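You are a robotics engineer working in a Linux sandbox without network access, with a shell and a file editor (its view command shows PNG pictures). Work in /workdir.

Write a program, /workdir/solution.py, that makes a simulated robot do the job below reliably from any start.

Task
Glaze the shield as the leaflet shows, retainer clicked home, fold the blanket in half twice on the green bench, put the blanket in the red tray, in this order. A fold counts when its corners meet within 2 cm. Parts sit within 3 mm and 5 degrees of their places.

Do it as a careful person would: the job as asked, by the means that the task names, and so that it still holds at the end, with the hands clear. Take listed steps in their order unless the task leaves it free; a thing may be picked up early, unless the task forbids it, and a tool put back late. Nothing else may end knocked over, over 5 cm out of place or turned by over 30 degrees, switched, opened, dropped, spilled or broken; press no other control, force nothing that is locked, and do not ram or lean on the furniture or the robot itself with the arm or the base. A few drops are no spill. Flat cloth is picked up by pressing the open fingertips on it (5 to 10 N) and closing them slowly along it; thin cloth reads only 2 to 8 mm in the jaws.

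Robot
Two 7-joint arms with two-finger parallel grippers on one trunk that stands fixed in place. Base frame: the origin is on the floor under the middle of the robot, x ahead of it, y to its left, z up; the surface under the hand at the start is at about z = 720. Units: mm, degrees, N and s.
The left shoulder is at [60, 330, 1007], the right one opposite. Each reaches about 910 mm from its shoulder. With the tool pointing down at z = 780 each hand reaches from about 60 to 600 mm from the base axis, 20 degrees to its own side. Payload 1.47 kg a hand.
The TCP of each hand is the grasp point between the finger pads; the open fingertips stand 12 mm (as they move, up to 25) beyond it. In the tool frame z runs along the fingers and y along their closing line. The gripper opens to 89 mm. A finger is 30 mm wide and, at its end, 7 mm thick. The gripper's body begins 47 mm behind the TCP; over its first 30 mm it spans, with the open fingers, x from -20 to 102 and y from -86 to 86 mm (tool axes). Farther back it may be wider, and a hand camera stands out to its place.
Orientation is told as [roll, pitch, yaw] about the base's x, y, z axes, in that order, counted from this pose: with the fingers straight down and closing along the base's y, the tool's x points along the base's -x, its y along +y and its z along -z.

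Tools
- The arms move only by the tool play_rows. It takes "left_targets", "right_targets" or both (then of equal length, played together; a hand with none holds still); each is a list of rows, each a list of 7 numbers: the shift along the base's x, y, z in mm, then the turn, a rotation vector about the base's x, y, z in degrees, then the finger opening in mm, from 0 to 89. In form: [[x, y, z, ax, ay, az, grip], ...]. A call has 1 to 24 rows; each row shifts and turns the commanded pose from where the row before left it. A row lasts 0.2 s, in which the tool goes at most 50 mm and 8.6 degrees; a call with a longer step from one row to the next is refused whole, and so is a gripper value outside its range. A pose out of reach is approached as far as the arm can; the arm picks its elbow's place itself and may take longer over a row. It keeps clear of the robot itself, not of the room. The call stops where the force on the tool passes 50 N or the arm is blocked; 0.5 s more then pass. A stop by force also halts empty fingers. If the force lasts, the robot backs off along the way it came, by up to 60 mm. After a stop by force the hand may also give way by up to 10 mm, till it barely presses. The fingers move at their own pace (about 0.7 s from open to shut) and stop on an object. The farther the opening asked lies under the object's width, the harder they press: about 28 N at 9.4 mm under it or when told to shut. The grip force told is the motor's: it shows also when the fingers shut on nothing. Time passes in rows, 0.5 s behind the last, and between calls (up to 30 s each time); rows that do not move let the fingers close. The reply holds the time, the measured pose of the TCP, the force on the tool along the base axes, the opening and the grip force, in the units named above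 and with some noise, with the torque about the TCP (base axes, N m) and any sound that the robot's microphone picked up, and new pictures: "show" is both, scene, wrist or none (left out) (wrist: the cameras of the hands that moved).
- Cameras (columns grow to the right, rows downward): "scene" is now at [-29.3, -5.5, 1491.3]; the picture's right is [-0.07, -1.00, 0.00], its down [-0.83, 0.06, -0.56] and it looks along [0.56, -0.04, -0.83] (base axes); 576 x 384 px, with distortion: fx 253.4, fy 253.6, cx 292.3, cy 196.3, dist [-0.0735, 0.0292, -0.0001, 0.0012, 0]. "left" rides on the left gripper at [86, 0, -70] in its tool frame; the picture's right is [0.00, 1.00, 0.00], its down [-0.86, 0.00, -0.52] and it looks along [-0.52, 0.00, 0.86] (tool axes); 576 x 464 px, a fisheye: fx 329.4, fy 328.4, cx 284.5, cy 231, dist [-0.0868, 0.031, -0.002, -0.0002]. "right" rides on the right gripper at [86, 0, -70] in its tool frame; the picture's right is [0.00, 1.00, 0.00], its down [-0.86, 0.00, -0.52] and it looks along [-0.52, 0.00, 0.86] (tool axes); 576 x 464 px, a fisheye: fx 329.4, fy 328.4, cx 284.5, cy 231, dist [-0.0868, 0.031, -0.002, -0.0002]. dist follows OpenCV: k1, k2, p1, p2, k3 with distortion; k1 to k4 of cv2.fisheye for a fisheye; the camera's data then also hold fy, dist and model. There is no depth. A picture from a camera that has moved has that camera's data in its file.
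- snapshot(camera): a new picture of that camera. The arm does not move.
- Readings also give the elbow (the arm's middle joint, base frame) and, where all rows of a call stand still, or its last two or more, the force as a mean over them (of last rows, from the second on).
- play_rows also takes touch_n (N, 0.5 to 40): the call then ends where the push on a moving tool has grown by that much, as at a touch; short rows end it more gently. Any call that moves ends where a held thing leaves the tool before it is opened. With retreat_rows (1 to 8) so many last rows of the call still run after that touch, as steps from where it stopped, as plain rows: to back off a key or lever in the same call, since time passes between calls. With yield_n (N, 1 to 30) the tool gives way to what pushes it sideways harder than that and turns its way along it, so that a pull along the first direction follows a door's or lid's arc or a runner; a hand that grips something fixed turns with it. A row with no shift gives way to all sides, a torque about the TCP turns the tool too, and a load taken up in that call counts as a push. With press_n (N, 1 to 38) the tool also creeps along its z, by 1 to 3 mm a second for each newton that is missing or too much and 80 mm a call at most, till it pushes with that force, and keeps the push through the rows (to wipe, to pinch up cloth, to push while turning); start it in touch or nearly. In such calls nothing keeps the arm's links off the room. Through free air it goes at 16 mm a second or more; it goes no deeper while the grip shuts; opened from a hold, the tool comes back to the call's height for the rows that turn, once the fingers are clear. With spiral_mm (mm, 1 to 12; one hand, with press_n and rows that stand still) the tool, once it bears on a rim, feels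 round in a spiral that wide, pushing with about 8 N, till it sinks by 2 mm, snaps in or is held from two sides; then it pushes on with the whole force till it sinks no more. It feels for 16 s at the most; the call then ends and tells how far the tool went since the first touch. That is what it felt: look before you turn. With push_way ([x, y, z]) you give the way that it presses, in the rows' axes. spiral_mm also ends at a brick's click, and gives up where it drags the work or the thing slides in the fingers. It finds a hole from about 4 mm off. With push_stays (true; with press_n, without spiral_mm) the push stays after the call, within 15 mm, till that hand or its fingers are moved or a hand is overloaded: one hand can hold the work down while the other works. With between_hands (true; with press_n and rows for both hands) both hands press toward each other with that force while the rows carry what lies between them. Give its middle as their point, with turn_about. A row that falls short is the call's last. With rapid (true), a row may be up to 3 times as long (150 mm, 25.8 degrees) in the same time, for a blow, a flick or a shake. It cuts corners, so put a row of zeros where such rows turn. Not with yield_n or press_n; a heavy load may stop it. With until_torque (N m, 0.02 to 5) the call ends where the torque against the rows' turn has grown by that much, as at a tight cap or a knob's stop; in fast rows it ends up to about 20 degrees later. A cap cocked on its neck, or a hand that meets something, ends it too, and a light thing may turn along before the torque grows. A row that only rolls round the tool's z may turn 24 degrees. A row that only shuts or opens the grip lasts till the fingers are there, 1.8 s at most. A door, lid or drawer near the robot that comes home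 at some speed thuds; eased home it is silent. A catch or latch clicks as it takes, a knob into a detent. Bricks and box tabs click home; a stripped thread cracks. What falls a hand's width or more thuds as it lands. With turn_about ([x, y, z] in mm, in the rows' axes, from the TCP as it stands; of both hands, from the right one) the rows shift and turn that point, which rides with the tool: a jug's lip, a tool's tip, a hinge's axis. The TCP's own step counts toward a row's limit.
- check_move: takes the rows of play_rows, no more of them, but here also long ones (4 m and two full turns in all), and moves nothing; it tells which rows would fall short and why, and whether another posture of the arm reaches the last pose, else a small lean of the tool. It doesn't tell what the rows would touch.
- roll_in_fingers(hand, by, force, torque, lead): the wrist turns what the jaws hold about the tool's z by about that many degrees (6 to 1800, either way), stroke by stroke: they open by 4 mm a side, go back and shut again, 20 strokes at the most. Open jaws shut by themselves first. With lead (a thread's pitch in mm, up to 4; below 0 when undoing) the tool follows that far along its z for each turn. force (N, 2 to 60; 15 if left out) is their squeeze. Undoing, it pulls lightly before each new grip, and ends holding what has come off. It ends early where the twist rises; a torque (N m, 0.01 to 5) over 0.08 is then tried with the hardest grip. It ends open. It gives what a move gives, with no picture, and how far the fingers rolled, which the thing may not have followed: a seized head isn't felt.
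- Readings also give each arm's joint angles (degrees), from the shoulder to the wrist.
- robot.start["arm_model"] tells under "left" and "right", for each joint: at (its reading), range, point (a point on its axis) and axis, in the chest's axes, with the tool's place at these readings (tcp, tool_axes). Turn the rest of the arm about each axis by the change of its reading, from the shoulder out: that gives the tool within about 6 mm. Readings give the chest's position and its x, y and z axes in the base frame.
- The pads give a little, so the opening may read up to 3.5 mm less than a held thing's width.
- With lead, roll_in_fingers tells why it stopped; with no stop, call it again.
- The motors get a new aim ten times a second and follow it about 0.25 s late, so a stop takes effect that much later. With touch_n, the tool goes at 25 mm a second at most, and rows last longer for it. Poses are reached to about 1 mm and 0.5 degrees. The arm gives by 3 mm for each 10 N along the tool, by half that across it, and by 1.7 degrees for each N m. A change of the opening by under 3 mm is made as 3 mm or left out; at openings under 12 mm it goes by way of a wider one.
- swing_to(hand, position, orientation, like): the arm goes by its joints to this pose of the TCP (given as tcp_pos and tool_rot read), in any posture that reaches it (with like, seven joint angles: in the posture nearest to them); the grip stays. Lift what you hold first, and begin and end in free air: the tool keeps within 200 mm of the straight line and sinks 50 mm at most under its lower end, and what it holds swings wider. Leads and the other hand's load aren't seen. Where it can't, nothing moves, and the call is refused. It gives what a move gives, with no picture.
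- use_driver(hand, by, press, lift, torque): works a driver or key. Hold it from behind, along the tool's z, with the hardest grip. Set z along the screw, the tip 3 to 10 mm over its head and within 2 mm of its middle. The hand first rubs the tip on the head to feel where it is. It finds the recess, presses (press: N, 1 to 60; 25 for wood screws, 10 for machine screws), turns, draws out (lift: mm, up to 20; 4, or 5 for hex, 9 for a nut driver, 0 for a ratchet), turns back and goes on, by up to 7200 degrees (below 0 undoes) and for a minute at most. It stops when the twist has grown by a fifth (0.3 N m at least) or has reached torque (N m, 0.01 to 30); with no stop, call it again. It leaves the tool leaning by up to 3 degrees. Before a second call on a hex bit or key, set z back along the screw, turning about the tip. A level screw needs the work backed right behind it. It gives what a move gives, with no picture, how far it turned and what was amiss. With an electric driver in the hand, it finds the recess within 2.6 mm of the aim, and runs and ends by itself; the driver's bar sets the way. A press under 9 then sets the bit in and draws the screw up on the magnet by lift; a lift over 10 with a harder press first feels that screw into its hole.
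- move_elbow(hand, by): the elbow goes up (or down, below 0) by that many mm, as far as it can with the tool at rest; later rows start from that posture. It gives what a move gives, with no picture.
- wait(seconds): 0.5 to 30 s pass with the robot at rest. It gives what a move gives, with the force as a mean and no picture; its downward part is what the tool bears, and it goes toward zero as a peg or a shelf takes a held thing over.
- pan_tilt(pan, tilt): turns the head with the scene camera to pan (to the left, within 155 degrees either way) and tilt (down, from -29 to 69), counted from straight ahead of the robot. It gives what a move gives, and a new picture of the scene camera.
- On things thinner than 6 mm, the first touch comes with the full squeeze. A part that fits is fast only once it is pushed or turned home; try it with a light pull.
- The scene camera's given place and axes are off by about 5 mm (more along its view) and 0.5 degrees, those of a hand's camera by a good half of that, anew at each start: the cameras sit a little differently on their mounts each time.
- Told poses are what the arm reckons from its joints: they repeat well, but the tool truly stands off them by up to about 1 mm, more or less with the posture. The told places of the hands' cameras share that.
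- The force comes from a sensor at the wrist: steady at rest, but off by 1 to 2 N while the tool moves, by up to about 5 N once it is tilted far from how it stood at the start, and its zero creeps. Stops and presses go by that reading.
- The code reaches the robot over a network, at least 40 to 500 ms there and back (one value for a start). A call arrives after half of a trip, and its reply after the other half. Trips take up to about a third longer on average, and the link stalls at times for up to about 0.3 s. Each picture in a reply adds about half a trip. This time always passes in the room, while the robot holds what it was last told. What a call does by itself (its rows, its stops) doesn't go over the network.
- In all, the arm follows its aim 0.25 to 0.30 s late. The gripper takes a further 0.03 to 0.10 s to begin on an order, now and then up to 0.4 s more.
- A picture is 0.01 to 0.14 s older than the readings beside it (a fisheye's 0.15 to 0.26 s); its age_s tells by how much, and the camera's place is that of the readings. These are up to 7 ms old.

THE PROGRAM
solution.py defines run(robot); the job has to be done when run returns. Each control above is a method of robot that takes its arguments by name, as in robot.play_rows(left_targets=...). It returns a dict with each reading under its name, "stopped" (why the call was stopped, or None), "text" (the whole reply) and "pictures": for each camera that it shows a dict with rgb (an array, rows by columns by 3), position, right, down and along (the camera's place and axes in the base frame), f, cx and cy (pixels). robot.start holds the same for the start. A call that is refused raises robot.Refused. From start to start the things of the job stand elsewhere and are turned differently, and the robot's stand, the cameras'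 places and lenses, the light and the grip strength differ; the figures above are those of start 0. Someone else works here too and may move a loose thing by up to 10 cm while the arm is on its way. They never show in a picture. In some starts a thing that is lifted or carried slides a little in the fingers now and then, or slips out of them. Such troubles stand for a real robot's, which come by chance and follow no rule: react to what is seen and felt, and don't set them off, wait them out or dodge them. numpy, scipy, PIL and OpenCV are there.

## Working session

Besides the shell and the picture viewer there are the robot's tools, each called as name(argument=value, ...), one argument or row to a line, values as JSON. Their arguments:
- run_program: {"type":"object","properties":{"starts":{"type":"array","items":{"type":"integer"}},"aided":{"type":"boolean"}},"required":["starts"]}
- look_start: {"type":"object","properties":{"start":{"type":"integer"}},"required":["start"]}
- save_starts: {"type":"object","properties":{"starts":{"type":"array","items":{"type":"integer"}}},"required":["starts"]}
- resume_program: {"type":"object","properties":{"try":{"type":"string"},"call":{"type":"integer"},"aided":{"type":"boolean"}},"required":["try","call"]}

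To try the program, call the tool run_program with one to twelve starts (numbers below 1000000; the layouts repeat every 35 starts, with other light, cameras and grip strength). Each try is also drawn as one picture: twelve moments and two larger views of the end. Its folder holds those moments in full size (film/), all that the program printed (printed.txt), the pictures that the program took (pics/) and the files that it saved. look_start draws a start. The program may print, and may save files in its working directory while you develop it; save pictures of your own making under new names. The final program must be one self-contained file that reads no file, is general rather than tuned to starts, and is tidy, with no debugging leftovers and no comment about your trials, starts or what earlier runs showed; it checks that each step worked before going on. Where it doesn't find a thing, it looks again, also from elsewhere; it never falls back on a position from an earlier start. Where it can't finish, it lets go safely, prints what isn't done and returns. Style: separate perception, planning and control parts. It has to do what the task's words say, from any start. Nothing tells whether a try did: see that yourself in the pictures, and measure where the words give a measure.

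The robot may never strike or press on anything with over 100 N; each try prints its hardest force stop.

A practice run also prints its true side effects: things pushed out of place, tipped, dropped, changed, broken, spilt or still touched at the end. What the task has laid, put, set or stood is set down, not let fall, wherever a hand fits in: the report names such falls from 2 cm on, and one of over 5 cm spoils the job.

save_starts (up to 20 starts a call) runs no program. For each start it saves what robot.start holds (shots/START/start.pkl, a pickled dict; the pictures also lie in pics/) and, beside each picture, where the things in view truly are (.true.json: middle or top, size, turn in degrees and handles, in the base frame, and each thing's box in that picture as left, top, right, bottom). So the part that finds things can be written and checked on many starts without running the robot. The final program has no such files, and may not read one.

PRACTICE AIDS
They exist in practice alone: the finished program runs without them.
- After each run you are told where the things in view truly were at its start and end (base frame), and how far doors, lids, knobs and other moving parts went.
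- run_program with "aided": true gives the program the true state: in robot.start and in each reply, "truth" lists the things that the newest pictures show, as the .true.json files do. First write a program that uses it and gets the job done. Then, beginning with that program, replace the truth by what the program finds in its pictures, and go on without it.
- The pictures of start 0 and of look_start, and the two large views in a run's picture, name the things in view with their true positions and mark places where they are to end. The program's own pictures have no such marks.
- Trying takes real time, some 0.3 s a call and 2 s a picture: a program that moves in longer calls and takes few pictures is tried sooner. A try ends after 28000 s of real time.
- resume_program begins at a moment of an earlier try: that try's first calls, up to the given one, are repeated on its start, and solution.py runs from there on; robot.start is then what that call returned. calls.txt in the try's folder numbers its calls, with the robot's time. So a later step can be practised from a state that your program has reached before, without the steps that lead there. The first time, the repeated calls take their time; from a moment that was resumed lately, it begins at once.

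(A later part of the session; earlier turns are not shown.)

```bash
cd /workdir; ls; cp -r src src_bak_042; wc -l src/*; cat mk.sh
```

```text
mk.sh
my
pics
runs
shots
solution.py
src
src_bak_028
src_bak_030
src_bak_038
src_bak_040
src_bak_041
start0
    112 src/a_head.py
    106 src/b_cam.py
    122 src/c_ctl.py
    195 src/d_outline.py
     46 src/dev.py
    185 src/e_parts.py
     51 src/f_reach.py
    186 src/g_clplan.py
    132 src/g_glplan.py
    133 src/h_hands.py
    320 src/i_glaze.py
    548 src/j_fold.py
     35 src/k_main.py
      0 src/old
     23 src/x_10.py
     89 src/x_11.py
     20 src/x_12.py
     41 src/x_13.py
     30 src/x_16.py
     13 src/x_17.py
      8 src/x_18.py
     12 src/x_20.py
      7 src/x_21.py
     12 src/x_22.py
     11 src/x_23.py
     40 src/x_24.py
     45 src/x_25.py
      5 src/x_25b.py
      6 src/x_26.py
     17 src/x_27.py
     26 src/x_28.py
     54 src/x_29.py
     44 src/x_a.py
     10 src/x_gl.py
      5 src/x_t.py
   2689 total
#!/bin/bash
# mk.sh experiment : builds a development solution
cd /workdir/src; cat a_head.py b_cam.py e_parts.py d_outline.py f_reach.py g_glplan.py g_clplan.py h_hands.py i_glaze.py j_fold.py k_main.py dev.py x_a.py $1.py > ../solution.py
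cd ..; python3 -c "import ast;ast.parse(open('solution.py').read())"wc: src/old: Is a directory
```

```bash
cd /workdir; cat src/j_fold.py
```

```text
class Folder:
    """Spreads the blanket, folds it twice and lays it in the tray.

    The cloth bends more readily along one diagonal. `slant` is the side whose near corner is thought to curl for
    that reason; it changes when the blanket is turned over, and two plies are pinched best a little to that side.
    """

    PATIENCE = 3600.0

    def __init__(self, hands):
        self.hands, self.layout, self.slant = hands, None, 1
        self.random = np.random.default_rng(0)

    def spy(self, *a):
        pass

    def mind_time(self):
        self.spy("turn")
        if self.hands.reply["time_s"] > self.PATIENCE:
            raise Trouble("the blanket could not be folded neatly in time")

    def holding(self, *hands):
        return all(0.9 < self.hands.width(hand) < 25 and self.hands.grip[hand] < 1 for hand in hands or HANDS)

    def overview(self, place, hand=None, height=455.0):
        """A picture from high above the bench; if no hand is named, by the calibrated left camera where it reaches."""
        if hand is None:
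            hand, place = ("left", (place[0], max(place[1], 30))) if place[1] > -100 else ("right", place)
            if self.layout is not None:
                self.park(OTHER[hand])
        place = at(np.add(place, (86, 0)), BENCH_Z + height)
        yaw = SIDE[hand] * max(0, SIDE[hand] * bearing(hand, place) + 20)
        return self.hands.travel(hand, reaching(hand, place, yaw), grip=PINCH_OPENING, look=True)

    def find_layout(self):
        for place in ((290, 0), (240, -200), (240, 150)):
            self.layout = find_layout(self.overview(place))
            if self.layout is not None:
                self.layout = find_layout(self.overview(self.layout.place(10))) or self.layout
                self.locate_tray()
                note("layout", self.layout)
                return
        raise Trouble("the bench's edge and the tray were not found")

    def park(self, hand):
        pose = Pose(at(self.layout.place(110, 340 * SIDE[hand]), BENCH_Z + 230), 90 * SIDE[hand])
        if np.linalg.norm(self.hands.pose(hand).p - pose.p) > 10:
            self.hands.travel(hand, pose, grip=PINCH_OPENING)

    def survey(self, depth=40.0, height=455.0):
        for aside in (0, -200, 200):
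            view = self.overview(self.layout.place(depth, aside), height=height)
            outline = Outline(view, Grid(self.layout.place(230, aside), (290, 380), 1.5), self.layout)
            if outline.found:
                self.spy("survey", outline)
                return outline
        raise Trouble("the blanket was not found")

    def look_at(self, hand, place, yaw, height=150.0, half=110.0):
        view = self.hands.look_from(hand, looking_at(hand, at(place, BENCH_Z), height, yaw, slant=0.25),
                                    grip=PINCH_OPENING)
        return Outline(view, Grid(place, half, half / 110), self.layout)

    def together(self, *steps, **options):
        """Takes both hands through these pairs of poses; tells whether both still hold the blanket."""
        stopped = self.hands.follow({hand: [step[hand] for step in steps] for hand in HANDS}, **options)
        note("together", stopped and stopped[:70], [self.hands.width(h) for h in HANDS])
        return self.holding()

    def approach(self, poses, grip):
        """Brings the empty hands to these poses over the blanket, the higher one last."""
        for hand in sorted(poses, key=lambda hand: self.hands.pose(hand).p[2], reverse=True):
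            self.hands.travel(hand, poses[hand], grip=grip)

    def pinch(self, hand, grip):
        """Looks at a place on the rim and pinches it up; tells whether that worked."""
        yaw = closing_yaw(hand, grip, HANG_YAWS[hand])
        for deeper in (0, 4, 8):
            grip = self.look_at(hand, grip.xy + 8 * grip.inward, yaw).grip_near(grip)
            if grip is None:
                break
            yaw += wrap(closing_yaw(hand, grip, yaw) - yaw, 180)
            if self.close_on({hand: pinch_pose(hand, grip, yaw, deeper)}):
                return True
        return False

    def pinch_one_ply(self, hand, corner, outline):
        """Pinches up a corner; where a second ply comes with it, the upper ply's edge beside it instead."""
        held = self.pinch(hand, corner)
        for distance in (80, 130):
            if held and self.hands.width(hand) > ONE_PLY:
                grip = edge_beside(outline, corner, self.hands.tips(OTHER[hand]), distance)
                note("peel", grip.xy, grip_cost(hand, grip, self.layout))
                if grip_cost(hand, grip, self.layout) < UNFIT:
                    self.let_go(hand)
                    held = self.pinch(hand, grip)
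        return held

    def close_on(self, poses, lift=28):
        """Lowers the open hands on the cloth and pinches it up; tells whether all of them hold it."""
        hands = self.hands
        if any(finger_room(pose, self.layout) < 3 for pose in poses.values()):
            note("no room")
            return False
        hands.follow({hand: [pose.shifted(dz=70), pose.shifted(dz=16)] for hand, pose in poses.items()},
                     grips=dict.fromkeys(poses, PINCH_OPENING), step=35)
        if all(np.linalg.norm(hands.pose(hand).p - pose.shifted(dz=16).p) < 12 for hand, pose in poses.items()):
            self.gather(poses, PINCH_OPENING, lift)
        missed = [hand for hand in poses if not self.holding(hand) or hands.width(hand) < 1.4]
        if missed:
            self.let_go(*missed)
        return not missed

    def gather(self, poses, opening, lift, press=7):
        """Presses the open fingertips on the cloth and closes them slowly along it."""
        hands = self.hands
        hands.follow({hand: [pose.shifted(dz=-8)] for hand, pose in poses.items()}, step=5, touch_n=3)
        widths = [opening] * 4 * (len(poses) - 1) + [*np.linspace(opening, 0, 4)[1:]]
        leaning = any(np.linalg.norm(pose.lean) > 5 for pose in poses.values())
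        hands.play({hand: [[0] * 6 + [width] for width in widths] for hand in poses}, press_n=press,
                   **({"push_way": [0, 0, -1]} if leaning else {}))
        hands.follow({hand: [hands.pose(hand).shifted(dz=lift)] for hand in poses}, step=15)
        note("pinch", [(hand, pose.p.round().tolist(), pose.lean.round().tolist(), hands.width(hand)) for hand, pose in poses.items()])

    def let_go(self, *hands, opening=PINCH_OPENING):
        self.hands.set_grip(dict.fromkeys(hands, opening), rate=opening / 2 + 1, rest=0)
        ways = {}
        for hand in hands:
            pose = self.hands.pose(hand)
            back = pose.shifted(*(-45 * pose.axes[:, 2]))
            tips = self.hands.tips(hand) + back.p - pose.p
            ways[hand] = [back, reaching(hand, at(tips, max(tips[2], BENCH_Z + 130)), pose.yaw,
                                         pose.lean * (len(hands) > 1))]
        self.hands.follow(ways)

    def free_hands(self):
        """Opens the hands that are shut on nothing; returns those that hold the blanket."""
        for hand in HANDS:
            if not self.holding(hand) and self.hands.grip[hand] < 1:
                self.let_go(hand)
        return [hand for hand in HANDS if self.holding(hand)]

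    def take_tip(self, dice):
        choice = choose_tip(self.survey(10), self.layout, dice)
        if choice is not None:
            hand, grip = choice
            self.park(OTHER[hand])
            self.pinch(hand, grip)

    def set_down(self, hand):
        """Lays what this hand holds of the blanket in the middle of the bench."""
        note("restart")
        self.park(OTHER[hand])
        self.hands.go(hand, *(reaching(hand, at(self.layout.place(190, aside * SIDE[hand]), BENCH_Z + height), 90 * SIDE[hand])
                              for aside, height in ((120, 160), (20, 40))))
        self.let_go(hand)

    def draw_out(self, holder):
        """Lifts the blanket by one hand and draws it out on the bench; returns the end that trails."""
        hands, free, side = self.hands, OTHER[holder], SIDE[holder]
        self.park(free)
        way = [(self.layout.place(200, -90 * side), 230), (self.layout.place(190, -140 * side), 420),
               (self.layout.place(190, 190 * side), 140)]
        poses = [reaching(holder, at(place, BENCH_Z + height), 90 * side) for place, height in way]
        hands.go(holder, *poses)
        if not self.holding(holder) or np.linalg.norm(hands.pose(holder).p - poses[-1].p) > 40:
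            return None
        outline = self.look_at(free, self.layout.place(190, -90 * side), -90 * side, 240, 200)
        return choose_far_tip(free, outline, self.layout, hands.tips(holder))

    def hang(self, height, yaws, lean, reach):
        """Lifts the blanket clear of the bench and draws it taut; returns the hands' distance, or None."""
        hands, goal = self.hands, self.layout.place(130)
        tips = {hand: hands.tips(hand) for hand in HANDS}
        line, centre = (tips["left"] - tips["right"])[:2], (tips["left"] + tips["right"])[:2] / 2
        span, start = max(np.linalg.norm(line) - 8, 170), {hand: hands.pose(hand).yaw for hand in HANDS}
        steps = [pair_poses(centre + share * (goal - centre), rise * height, span,
                            {hand: start[hand] + share * (yaws[hand] - start[hand]) for hand in HANDS},
                            lean * (1 + share) / 2, heading(line) + share * wrap(90 - heading(line)))
                 for share, rise in ((0.15, 0.4), (0.55, 0.75), (1.0, 1.0))]
        if not (self.together(*steps) and self.together(pair_poses(goal, height, min(span + reach, 440), yaws, lean),
                                                         step=5, touch_n=3)):
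            return None
        span = np.linalg.norm(hands.tips("left") - hands.tips("right"))
        note("stretched", span)
        return span - 8

    def sway(self, span, yaws, *way, **options):
        """Takes the hanging blanket along a way given as depth on the bench, height and inward lean."""
        return self.together(*(pair_poses(self.layout.place(depth), height, span, yaws, lean)
                               for depth, height, lean in way), **options)

    def drape(self, yaws):
        """Hangs the blanket between the hands and draws it over the bench's edge; tells whether both kept it."""
        span = self.hang(390, yaws, 30, 130)
        way = (-55, 390, 30), (-55, 240, 30), (60, 180, 30), (345, 120, 25), (375, 30, 12)
        return bool(span) and self.sway(span, yaws, *way)

    def follow_corners(self):
        """Goes from corner to corner of the blanket till a whole edge trails; returns that end, or None."""
        hands, draped = self.hands, False
        for turn in itertools.count():
            self.mind_time()
            holders = self.free_hands()
            if not holders:
                return None
            holder, free, corner = holders[0], OTHER[holders[0]], None
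            if hands.elbow_strays(holder):
                hands.lift_elbow(holder)
            if draped:
                view = self.overview(self.layout.place(20, 60 * SIDE[free]), free, 370)
                outline = Outline(view, Grid(self.layout.place(200), (250, 300), 1.25), self.layout)
                end = outline.end(180)
                corner = choose_neighbour(free, outline, self.layout, hands.tips(holder))
                self.spy("survey", outline, [] if corner is None else [corner])
                note("end", width_of(end))
                if is_whole(end):
                    self.let_go(holder)
                    return end
            if turn >= (4 if corner is None else 6):
                self.set_down(holder)
                return None
            if corner is None:
                tip = self.draw_out(holder)
                draped = tip is not None and self.pinch(free, tip) and self.drape(HANG_YAWS)
            else:
                untwisted = {**HANG_YAWS, holder: 270.0 * SIDE[holder]}
                draped = self.pinch_one_ply(free, corner, outline) and self.drape(untwisted)
            if draped:
                self.let_go(free if turn == 0 else holder)

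    def spread(self):
        """Takes the blanket by one tip after another till it comes open; returns its near end."""
        for attempt in itertools.count():
            if not self.free_hands():
                self.take_tip(lambda: self.random.uniform(0, 20 * attempt))
            end = self.follow_corners()
            if end is not None:
                return end

    def take_sides(self, grips):
        """Pinches up a ridge on both side edges at once."""
        for _ in range(2):
            poses = {hand: pinch_pose(hand, grips[hand], closing_yaw(hand, grips[hand], HANG_YAWS[hand]))
                     for hand in HANDS if not self.holding(hand)}
            self.approach({hand: pose.shifted(dz=110) for hand, pose in poses.items()}, PINCH_OPENING)
            if self.close_on(poses):
                return True
        return False

    def touch(self, hand, pose, opening):
        """Sets the fingertips down on the blanket."""
        self.hands.travel(hand, pose.shifted(dz=90), grip=opening)
        self.hands.go(hand, pose.shifted(dz=16))
        self.hands.go(hand, pose.shifted(dz=-10), step=5, touch_n=3)

    def sweep(self, end):
        """Strokes out the corners of an end that lie turned in, while the other hand holds the blanket down."""
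        hands = self.hands
        for hand in needs_sweep(end):
            path, holder = sweep_path(hand, end), OTHER[hand]
            spot = end.corners[hand] + 200 * end.sides[hand] + 250 * inward_of(end, hand)
            self.park(hand)
            self.touch(holder, reaching(holder, at(spot, BENCH_Z + 4), 270 * SIDE[holder]), 0.0)
            hands.rest(holder, press_n=7, push_stays=True)
            hands.travel(hand, path[0].shifted(dz=30), grip=0.0)
            hands.go(hand, *path, step=22, rest=5)
            hands.follow({each: [hands.pose(each).shifted(dz=110)] for each in HANDS})
            self.spy("swept")
        return bool(needs_sweep(end))

    def pull(self, place, shift, twist=0.0):
        """Slides the blanket along under the fingertips of the nearer hand; to turn it, they are spread."""
        hands, hand = self.hands, "left" if place[1] > 0 else "right"
        opening = 70.0 * bool(twist)
        goal = reaching(hand, at(place + shift, BENCH_Z + 4), 180 * SIDE[hand] - twist / 2, opening=opening)
        self.park(OTHER[hand])
        self.touch(hand, goal.shifted(*-shift), opening)
        pose = hands.pose(hand).shifted(*shift)
        hands.go(hand, Pose(pose.p, pose.yaw + twist, pose.lean), step=14, twist=6, press_n=5)
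        hands.go(hand, hands.pose(hand).shifted(dz=90))

    def crease(self, hand, grip):
        """Pinches up a ridge and strokes it flat again; from then on the cloth tends to arch up there."""
        hands, drift = self.hands, grip.inward * (grip.kind == "corner")
        self.park(OTHER[hand])
        self.touch(hand, pinch_pose(hand, grip, closing_yaw(hand, grip, 135 * SIDE[hand])), PINCH_OPENING)
        widths = PINCH_OPENING * np.array([3, 3, 2, 1, 0, 0, 0, 0, 0, 0, 0, 1, 2, 3, 3]) / 3
        hands.play({hand: [[*(drift * (before - width) / 2), 0, 0, 0, 0, width]
                           for before, width in zip(widths, widths[1:])]}, press_n=7)
        hands.go(hand, hands.pose(hand).shifted(dz=90))

    def lay_open(self, end):
        """Hangs the blanket up by its near end and lays it down towards the robot, the hem over the bench's edge."""
        span = self.take_sides(side_grips(end, HEM)) and self.hang(350, HANG_YAWS, 6, 40)
        if not (span and self.sway(span, HANG_YAWS, (300, 350, 6), (345, 330, 6), (150, 170, 6), (-12, 52, 0),
                                   (-12, 10, 0))):
            return
        self.let_go(*HANDS)
        far = self.survey().end(0)
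        self.sweep(far)
        depth = 315 if far is None else np.mean([corner[0] for corner in far.corners.values()]) - self.layout.front
        note("far depth", depth, far and far.cuts)
        self.pull(self.layout.place(225), np.array([np.clip(BLANKET + 27 - depth, 70, 135), 0.0]))

    def turn_over(self, end):
        """Hangs the blanket up by its near end and draws it over the bench's edge, the other side up."""
        span = self.take_sides(side_grips(end, HEM)) and self.hang(350, HANG_YAWS, 6, 40)
        if span and self.sway(span, HANG_YAWS, (-55, 350, 6), (-55, 220, 6), (60, 160, 6), (310, 100, 6), (345, 15, 0)):
            self.let_go(*HANDS)

    def clear_sides(self, end):
        """Draws the blanket away from what keeps the hands off its sides; returns its near end then, or None."""
        for _ in range(3):
            if not is_whole(end):
                break
            blocked = hindered(side_grips(end, HEM), self.layout)
            if not blocked:
                return end
            corner = end.corners[blocked[0]]
            spot = corner + 70 * inward_of(end, blocked[0]) + 40 * end.sides[blocked[0]]
            if self.layout.room(spot) < 30:
                break
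            note("clear", blocked)
            self.pull(spot, self.layout.place(40, SIDE[blocked[0]] * BLANKET / 2) - corner)
            end = self.survey().end(180)
        return None

    def ear_at(self, hand, corner):
        """Looks at a near corner from outside, from where a tip that stands up seems to be missing by this much."""
        self.park(OTHER[hand])
        view = self.overview(corner + (-50, 50 * SIDE[hand]), hand, 190)
        outline = Outline(view, Grid(corner, 170, 1.0), self.layout)
        self.spy("survey", outline)
        note("ear", outline.found and outline.cut_at(corner), hand, self.slant)
        return outline.cut_at(corner) if outline.found else 0.0

    def lay_ears(self, end):
        """Bends the near corners down where they stand up; tells whether there were any."""
        ears = [hand for hand in HANDS if not hindered({hand: corner_grip(end, hand)}, self.layout)
                and self.ear_at(hand, end.corners[hand]) > (4.6 if SIDE[hand] == self.slant else 7.5)]
        for hand in ears:
            self.crease(hand, corner_grip(end, hand))
        if len(ears) == 1:
            self.slant = SIDE[ears[0]]
        return bool(ears)

    def flatten(self):
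        """Lays the blanket out with all four corners showing; returns the middles of its sides."""
        end, turned = None, False
        while True:
            self.mind_time()
            end = self.clear_sides(end)
            if end is None:
                end, turned, self.slant = self.spread(), False, -1
                continue
            if turned:
                self.lay_open(end)
            else:
                self.crease(*hem_grip(end))
                self.turn_over(end)
                self.slant = -self.slant
            end, turned = None, not turned
            if self.free_hands():
                continue
            outline = self.survey()
            if turned:
                end = outline.end(180)
                continue
            if self.sweep(outline.end(180)):
                outline = self.survey()
            grips = middle_grips(outline, 12.5)
            if grips and self.lay_ears(outline.end(180)):
                outline = self.survey()
                grips = middle_grips(outline, 19)
            if grips and not hindered(grips, self.layout):
                return grips
            end = outline.end(180)

    def first_fold(self, grips):
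        """Lifts the blanket by the middles of its sides and draws both halves over the bench's edge."""
        span = self.take_sides(grips) and self.hang(225, HANG_YAWS, 4, 40)
        if not (span and self.sway(span, HANG_YAWS, (-55, 225, 4), (-55, 140, 4), (40, 100, 4), (190, 50, 0),
                                   (205, 10, 0))):
            return False
        self.spy("placed")
        self.let_go(*HANDS)
        return True

    def take_both_plies(self, poses):
        """Pinches up a ridge, then takes it anew at its foot, which gets the lower ply deep into the jaws too."""
        hands = self.hands
        if not self.close_on(poses, lift=12) or hands.width("right") < TWO_PLIES:
            return False
        self.spy("gripped")
        for opening in (44, 26):
            hands.set_grip(dict.fromkeys(HANDS, opening), rate=20, rest=0)
            self.gather(poses, opening, 12, press=10)
            self.spy("gripped")
            if self.holding() and TWO_PLIES <= hands.width("right") < 8.5:
                return True
        return False

    def smooth_out(self, poses):
        """Undoes a pinch by opening the fingers while they press on the cloth."""
        held = [hand for hand in poses if self.holding(hand)]
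        if held:
            self.hands.follow({hand: [poses[hand].shifted(dz=-8)] for hand in held}, step=5, touch_n=3)
            self.hands.play({hand: [[0] * 6 + [width] for width in (0, 0, 15, 30, PINCH_OPENING)] for hand in held},
                            press_n=7)
            self.let_go(*held)
            self.spy("smoothed")

    def take_strip(self, strip):
        """Pinches the strip at the middles of its long edges; returns the line between the grips, or None."""
        for side, inset in ((1, 27), (-1, 27), (1.5, 32), (-1.5, 32)):
            angle, span = wrap(heading(strip.axis) - 90, 180), strip.size[1] - 20 - inset
            aside = 1 + 3.5 * side * self.slant
            centre = strip.centre + (inset - 20) / 2 * towards(angle) + aside * towards(angle + 90)
            poses = tandem_poses(centre, 0, span, angle, PINCH_OPENING)
            self.park("right")
            self.hands.travel("left", poses["left"].shifted(dz=110), grip=PINCH_OPENING)
            self.hands.travel("right", poses["right"].shifted(-40, 0, 110), grip=PINCH_OPENING)
            if self.take_both_plies(poses):
                return centre, span, angle
            self.smooth_out(poses)
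            strip = self.survey(30, 380).patch
            note("retry", strip.size, "%.3f" % strip.fill)
            if strip.size[0] < BLANKET - 10 or strip.size[1] > BLANKET / 2 + 18:
                break
        return None

    def second_fold(self, strip):
        """Lifts the strip by the middles of its long edges and lays both halves down sideways."""
        layout, line = self.layout, self.take_strip(strip)
        if line is None:
            return False
        centre, span, angle = line
        depth, start = min(225, 572 - layout.front), min(190, 270 - layout.middle)
        if not self.together(tandem_poses(centre, 100, span, angle),
                             tandem_poses(layout.place(depth, start), 197, span, lean=TRAIL_LEAN), step=35):
            return False
        self.spy("lifted")
        way = (12, 174), (80, 147), (150, 102), (235, 48), (268, 24), (270, 13)
        if not self.together(*(tandem_poses(layout.place(depth, start - ahead), height, span, lean=TRAIL_LEAN)
                               for ahead, height in way), step=30):
            return False
        self.spy("placed")
        self.let_go(*HANDS, opening=20)
        return True

    def locate_tray(self):
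        pose = looking_at("right", at(self.layout.tray.centre, BENCH_Z), 380, -90, slant=0.2)
        self.park("left")
        grid, red = find_tray(self.hands.travel("right", pose, grip=PINCH_OPENING, look=True), TRAY_RIM_Z)
        if red is not None and np.abs(enclose(grid, red).size - 2 * TRAY_HALF).max() < 25:
            self.layout = self.layout._replace(tray=enclose(grid, red))

    def feel_front(self, y):
        """Finds the bench's front edge by touch."""
        hands, place = self.hands, np.array([self.layout.front, y])
        hands.travel("right", ledge_pose(place + (-14, 0), 90, WIDE), grip=WIDE)
        hands.go("right", ledge_pose(place + (-14, 0), -10, WIDE), step=20)
        if hands.go("right", ledge_pose(place + (16, 0), -10, WIDE), step=6, touch_n=2):
            front = hands.tips("right")[0] - WIDE / 2 * np.cos(np.radians(LEDGE_LEAN))
            note("face", front, self.layout.front)
            self.layout = self.layout._replace(front=front)
        hands.go("right", ledge_pose(place + (-8, 0), -10, WIDE), ledge_pose(place + (-8, 0), 130, WIDE), step=25)

    def take_ledge(self, y):
        """Grips all plies of the crease that stands out over the bench's front; tells whether that worked."""
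        hands, place = self.hands, np.array([self.layout.front - 3, y])
        hands.travel("right", ledge_pose(place + (-38, 0), 90, WIDE), grip=WIDE)
        hands.go("right", *(ledge_pose(place + (depth, 0), height, WIDE)
                            for depth, height in ((-38, 4), (-22, -16), (-6, -28), (0, -26), (0, 3))), step=15, rest=1)
        hands.shut_along("right", {width: ledge_pose(place, 3, width) for width in (WIDE, 65, 50, 40, 30, 22, 14, 7)})
        note("ledge", hands.width("right"), np.round(hands.reply["right_joint angles"]))
        self.spy("gripped")
        if self.holding("right") and hands.width("right") > 4:
            hands.go("right", *lifting_path(place), step=25)
            return self.holding("right")
        self.let_go("right")
        return False

    def stow(self, packet):
        """Turns the folded blanket's crease out over the bench's edge, takes it there and lays it in the tray."""
        hands = self.hands
        self.locate_tray()
        y = max(-40, self.layout.right + 115)
        self.feel_front(y)
        goal, twist = np.array([self.layout.front - OVERHANG + packet.size.mean() / 2, y]), -90
        for _ in range(3):
            self.pull(packet.centre, goal - packet.centre, twist - wrap(heading(packet.axis), 90))
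            self.park("left")
            outline = self.look_at("right", goal, -90, 230, 170)
            self.spy("survey", outline)
            if not outline.found:
                return False
            packet, twist = outline.patch, 0
            note("at ledge", packet.centre - goal, wrap(heading(packet.axis), 90))
            if abs(packet.centre[0] - goal[0]) < 11 and abs(wrap(heading(packet.axis), 90)) < 8:
                break
        if not self.take_ledge(packet.centre[1]):
            return False
        path = towing_path(self.layout.tray)
        hands.go("right", *path[:3], step=25, rest=3)
        self.spy("lifted")
        hands.go("right", *path[3:], step=22)
        self.spy("placed")
        self.let_go("right", opening=34)
        return True

    def stowed(self):
        """The outline of what lies in and around the tray."""
        self.locate_tray()
        view = self.hands.view("right")
        return Outline(view, Grid(self.layout.tray.centre, 240, 1.25), self.layout, BENCH_Z + 8)

    def fetch_back(self, outline):
        """Takes a blanket that lies badly in the tray out again."""
        hands, tray = self.hands, self.layout.tray
        spot = tray.centre + np.clip(outline.centre - tray.centre, -60, 60)
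        pose = reaching("right", at(spot, BENCH_Z + 8), -90, opening=PINCH_OPENING)
        hands.travel("right", pose.shifted(dz=110), grip=PINCH_OPENING)
        hands.go("right", pose.shifted(dz=35))
        self.gather({"right": pose}, PINCH_OPENING, 28)
        hands.go("right", reaching("right", at(spot, BENCH_Z + 380), -90))

    def fold_and_stow(self):
        for attempt in itertools.count():
            slack = 5.8 + 0.8 * attempt
            if not self.free_hands():
                self.find_layout()
            strip = self.first_fold(self.flatten()) and folded_patch(self.survey(30, 380), BLANKET, slack + 1)
            packet = strip and self.second_fold(strip) and folded_patch(self.survey(60, 380), BLANKET / 2, slack)
            note("ROUND", attempt, bool(strip), bool(packet))
            if packet and self.stow(packet):
                outline = self.stowed()
                self.spy("survey", outline)
                if not outline.found:
                    continue
                inside = max(self.layout.outside_tray(point) for point in outline.rim) < 0
                if inside and folded_patch(outline, BLANKET / 2, slack + 6):
                    return
                if self.layout.outside_tray(outline.centre) < 0:
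                    self.fetch_back(outline)
```

```bash
cd /workdir; cat src/k_main.py; cat src/a_head.py; cat src/dev.py; cat src/x_a.py; cat src/x_20.py
```

```text
def raise_hands(hands):
    """Brings both hands high above their own sides, the elbows up."""
    for hand, pose in (("right", Pose([380, -400, 1100], -90)), ("left", Pose([440, 420, 1080], 180))):
        try:
            hands.swing(hand, pose)
        except hands.robot.Refused:
            hands.hurry(hand, pose)


def let_go_safely(hands):
    """Sets down whatever a hand still holds and lifts both hands clear."""
    for hand in HANDS:
        if hands.width(hand) > hands.grip[hand] + 0.9:
            hands.go(hand, hands.pose(hand).with_z(BENCH_Z + 26), step=10, touch_n=4)
            hands.set_grip({hand: min(max(hands.width(hand) + 10, PINCH_OPENING), 89)}, rate=10)
        pose = hands.pose(hand)
        hands.go(hand, pose.with_z(max(pose.p[2], BENCH_Z + 220)), step=25)


def run(robot):
    hands = Hands(robot)
    steps = [("glazing the shield", Glazier(hands).glaze),
             ("folding the blanket and laying it in the tray", Folder(hands).fold_and_stow)]
    for index, (_, step) in enumerate(steps):
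        try:
            raise_hands(hands)
            step()
        except (Trouble, robot.Refused) as trouble:
            print(f"Not done: {'; '.join(name for name, _ in steps[index:])} ({trouble})")
            break
    else:
        print("The shield is glazed and the folded blanket lies in the tray.")
    let_go_safely(hands)
import copy
import itertools
from collections import namedtuple

import cv2
import numpy as np
from scipy import ndimage, optimize
from scipy.spatial.transform import Rotation

BENCH_Z = 720.0
HANDS = ("left", "right")
SIDE = {"left": 1, "right": -1}
OTHER = {"left": "right", "right": "left"}


class Trouble(Exception):
    """A step that did not work and cannot be put right."""


def note(*words):
    pass


# ---------------------------------------------------------------- geometry

def unit(v):
    v = np.asarray(v, float)
    return v / max(np.linalg.norm(v), 1e-9)


def heading(v):
    return float(np.degrees(np.arctan2(v[1], v[0])))


def towards(degrees):
    return np.array([np.cos(np.radians(degrees)), np.sin(np.radians(degrees))])


def across(v):
    return np.array([-v[1], v[0]])


def wrap(angle, period=360.0):
    return (angle + period / 2) % period - period / 2


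def at(xy, z):
    return np.array([xy[0], xy[1], z], float)


def turn(rotvec):
    return Rotation.from_rotvec(rotvec, degrees=True).as_matrix()


TOOL_DOWN = np.diag([-1.0, 1.0, -1.0])


class Pose(namedtuple("Pose", "p yaw lean")):
    """A TCP place, the turn about the fingers (not wrapped) and the fingers' lean from straight down."""

    def __new__(cls, p, yaw, lean=(0.0, 0.0)):
        return super().__new__(cls, np.array(p, float), float(yaw), np.array(lean, float))

    @classmethod
    def of(cls, p, axes, near_yaw):
        lean = unit(axes[:2, 2]) * np.degrees(np.arccos(np.clip(-axes[2, 2], -1, 1)))
        yaw = heading((turn([-lean[1], lean[0], 0]) @ axes @ TOOL_DOWN)[:, 0])
        return cls(p, near_yaw + wrap(yaw - near_yaw), lean)

    @property
    def axes(self):
        return turn([self.lean[1], -self.lean[0], 0]) @ turn([0, 0, self.yaw]) @ TOOL_DOWN

    def shifted(self, dx=0.0, dy=0.0, dz=0.0):
        return Pose(self.p + [dx, dy, dz], self.yaw, self.lean)

    def with_z(self, z):
        return Pose(at(self.p, z), self.yaw, self.lean)

    def blend(self, other, share):
        return Pose(*(a + (b - a) * share for a, b in zip(self, other)))



class Box(namedtuple("Box", "centre axes size")):
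    """A rigid part: its middle, its axes as columns (along, across, up) and its measures."""

    @classmethod
    def level(cls, centre, yaw, size):
        return cls(np.array(centre, float), turn([0, 0, yaw]), np.array(size, float))

    @property
    def yaw(self):
        return heading(self.axes[:, 0])

    @property
    def tilt(self):
        return float(np.degrees(np.arccos(np.clip(self.axes[2, 2], -1, 1))))

    def point(self, local):
        return self.centre + np.asarray(local, float) @ self.axes.T

    def local(self, point):
        return (np.asarray(point, float) - self.centre) @ self.axes

    def changed(self, change):
        """Shifted (mm) and turned (degrees) along its own axes."""
        return Box(self.point(change[:3]), self.axes @ turn(change[3:]), self.size)

    def facing(self, yaw):
        """The same box, its long axis counted the way that lies nearer to this yaw."""
        return self if abs(wrap(self.yaw - yaw)) <= 90 else self.changed([0, 0, 0, 0, 0, 180])

# ---- development aids
import os, time, traceback, pickle
np.set_printoptions(precision=1, suppress=True, linewidth=220)
T0 = time.time()
try: START = int(os.getcwd().split('start')[-1].split('_')[0])
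except Exception: START = -1
def note(*a):
    with open('log.txt', 'a') as f: print(*[('%.2f' % v if isinstance(v, (float, np.floating)) else v) for v in a], file=f)
class Spy:
    def __init__(s, robot): s._r = robot; s.start = robot.start; s.Refused = robot.Refused; s.n = 0; s.truth = robot.start.get('truth', []); s.t = robot.start['time_s']; s.seen = {}; s.keep(s.truth); s.nv = 0
    def keep(s, tr):
        for n in {t['name'] for t in tr}: s.seen[n] = [t for t in tr if t['name'] == n]
    def __getattr__(s, name):
        def call(**k):
            t0 = time.time(); r = getattr(s._r, name)(**k); s.n += 1
            if 'truth' in r: s.truth = r['truth']; s.keep(s.truth)
            hs = [h for h in HANDS if h + '_targets' in k or k.get('hand') == h]
            line = '#%d %s %s t=%s w=%.0f(+%.0f)' % (s.n, name, {a: b for a, b in k.items() if not a.endswith('targets') and a not in ('position', 'orientation', 'like')}, r.get('time_s'), time.time() - T0, time.time() - t0)
            for h in hs:
                if h + '_tcp_pos' in r:
                    line += '\n    %s n=%d p%s r%s F%s w%s/%s q%s' % (h[0], len(k.get(h + '_targets', [])), r[h + '_tcp_pos'], r[h + '_tool_rot'], r[h + '_force'], r[h + '_grip_width'], r[h + '_gripper_force'], np.round(r[h + '_joint angles']).astype(int))
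            if r.get('stopped'): line += '\n    STOP ' + r['stopped'][:200]
            extra = [l for l in r.get('text', '').split('\n') if l and not l.startswith(('left_', 'right_', 'chest', 'head', 'time_s', 'left joints', 'right joints', 'stopped'))]
            if extra: line += '\n    TEXT ' + ' | '.join(extra)[:400]
            for t in r.get('truth', []):
                if t['name'] == 'blanket' and getattr(s, 'cl', None) != t['own_corners']:
                    s.cl = t['own_corners']; line += '\n    cloth %s %s %s' % (np.array(t['own_corners']).astype(int).tolist(), t['lies_open'], t['top_z'])
            with open('calls.log', 'a') as f: print(line, file=f)
            for c, p in r.get('pictures', {}).items():
                s.nv += 1
                d = {a: (np.asarray(b).tolist()) for a, b in p.items() if a != 'rgb'}
                d['truth'] = r.get('truth'); d['reading'] = {a: b for a, b in r.items() if a.startswith(('left_', 'right_'))}
                os.makedirs('v', exist_ok=True)
                import json; json.dump(d, open('v/%03d_%s.json' % (s.n, c), 'w')); cv2.imwrite('v/%03d_%s.png' % (s.n, c), np.asarray(p['rgb'])[..., ::-1])
            return r
        return call
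    def get(s, name): return s.seen.get(name, [])
    def corners(s): return np.array(s.get('blanket')[0]['own_corners'])
    def shield(s):
        t = s.get('blanket tray')[0]['top']; return np.array([t[0] + 96, t[1] + 725.])
def guarded(fn):
    def run(robot):
        try: fn(Spy(robot))
        except BaseException: note('CRASH', traceback.format_exc())
    return run

def parts(robot): return [(u['name'][:6], u['centre'], u['yaw'], u['tilt']) for n in ('cover lens', 'filter lens', 'lens retainer', 'hand shield') for u in robot.get(n)]
def draw(o, marks=(), truth=()):
    im = o.top.astype(np.uint8)[::-1, ::-1, ::-1].copy(); H, W = im.shape[:2]
    def px(p): c = o.grid.cell(p); return (int(W - 1 - c[1] + .5), int(H - 1 - c[0] + .5))
    for p, s in zip(o.rim, o.seen):
        if not s: cv2.circle(im, px(p), 0, (0, 0, 255), 1)
    for m in marks: cv2.circle(im, px(m), 6, (255, 0, 255), 2)
    for k, m in enumerate(truth): cv2.putText(im, str(k), (px(m)[0] - 4, px(m)[1] + 4), 0, 0.45, (0, 255, 255), 1)
    for w in (0, 180):
        e = o.end(w) if o.area > 8000 else None
        for h in (HANDS if e else ()): cv2.drawMarker(im, px(e.corners[h]), (0, 255, 0), cv2.MARKER_CROSS, 12, 1)
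    for v in o.vertices:
        cv2.line(im, px(v.xy), px(v.xy + v.inward * 15), (255, 255, 0), 1)
        q = px(v.xy); cv2.putText(im, '%d/%d %d %d' % (v.angle, v.blunt, *v.runs), (min(max(q[0] - 40, 0), im.shape[1] - 110), max(q[1] - 8, 10)), 0, 0.38, (255, 255, 255), 1)
    return im
def gaps(c):
    c = np.array(c)[:, :2]; return [int(np.linalg.norm(c[a] - c[b])) for a, b in ((0, 1), (1, 2), (2, 3), (3, 0), (0, 2), (1, 3))]
class DevFolder(Folder):
    LIMIT = 1e9
    def spy(s, what, o=None, grips=()):
        r = s.hands.robot
        if what == 'turn':
            if time.time() - T0 > s.LIMIT: raise Trouble('time')
            return
        if what in ('placed', 'gripped', 'creased'): s.hands.play({h: [[0] * 6 + [s.hands.grip[h]]] for h in HANDS}, show='wrist')
        try: c = r.corners()
        except Exception: c = np.zeros((0, 3))
        note('##', what, 'call', r.n, 't', s.hands.reply['time_s'], 'w', int(time.time() - T0), c.astype(int).tolist(), gaps(c) if len(c) else '', *([s.hands.tips(h).round() for h in HANDS] if what in ('placed', 'lifted') else [o.patch.size, round(o.patch.fill, 2)] if what == 'survey' and o.area > 300 else []))
        if what == 'survey':
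            os.makedirs('o', exist_ok=True); cv2.imwrite('o/%03d.png' % r.n, draw(o, [g.xy for g in grips], c))
def begin(robot):
    H = Hands(robot); note('S', robot.shield())
    H.swing('right', Pose([380, -400, 1100], -90)); H.swing('left', Pose([480, 330, 1100], 180))
    return H
def glazing(robot, H, G=None):
    G = G or Glazier(H)
    try: G.glaze()
    finally:
        G.look_at(G.pocket.centre, 100, 90); note('END', parts(robot), H.reply['time_s'])
def clear_retainer(robot, H):
    t = robot.get('lens retainer')[0]; c = np.array(t['centre']); y = workable_yaw('left', c, t['yaw'], 180); S = robot.shield()
    H.hurry('left', Pose(at(c, 830), y), grip=75); H.go('left', Pose(at(c, 748), y)); H.set_grip({'left': 38})
    g = S + (-280, 190); H.go('left', Pose(at(c, 830), y), Pose(at(g, 830), 180), Pose(at(g, 750), 180)); H.set_grip({'left': 65}); H.hurry('left', Pose(at(g, 950), 180))

_run, _glaze = run, Glazier.glaze
def _glz(self):
    try: _glaze(self)
    finally: note('GLAZED', parts(self.hands.robot), self.hands.reply['time_s'], 'w', int(time.time() - T0))
Glazier.glaze = _glz
_Folder = Folder
Folder = DevFolder
DevFolder.LIMIT = 4400
def experiment(robot):
    note('S', robot.shield()); _run(robot); note('FINISHED', int(time.time() - T0))
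run = guarded(experiment)
```

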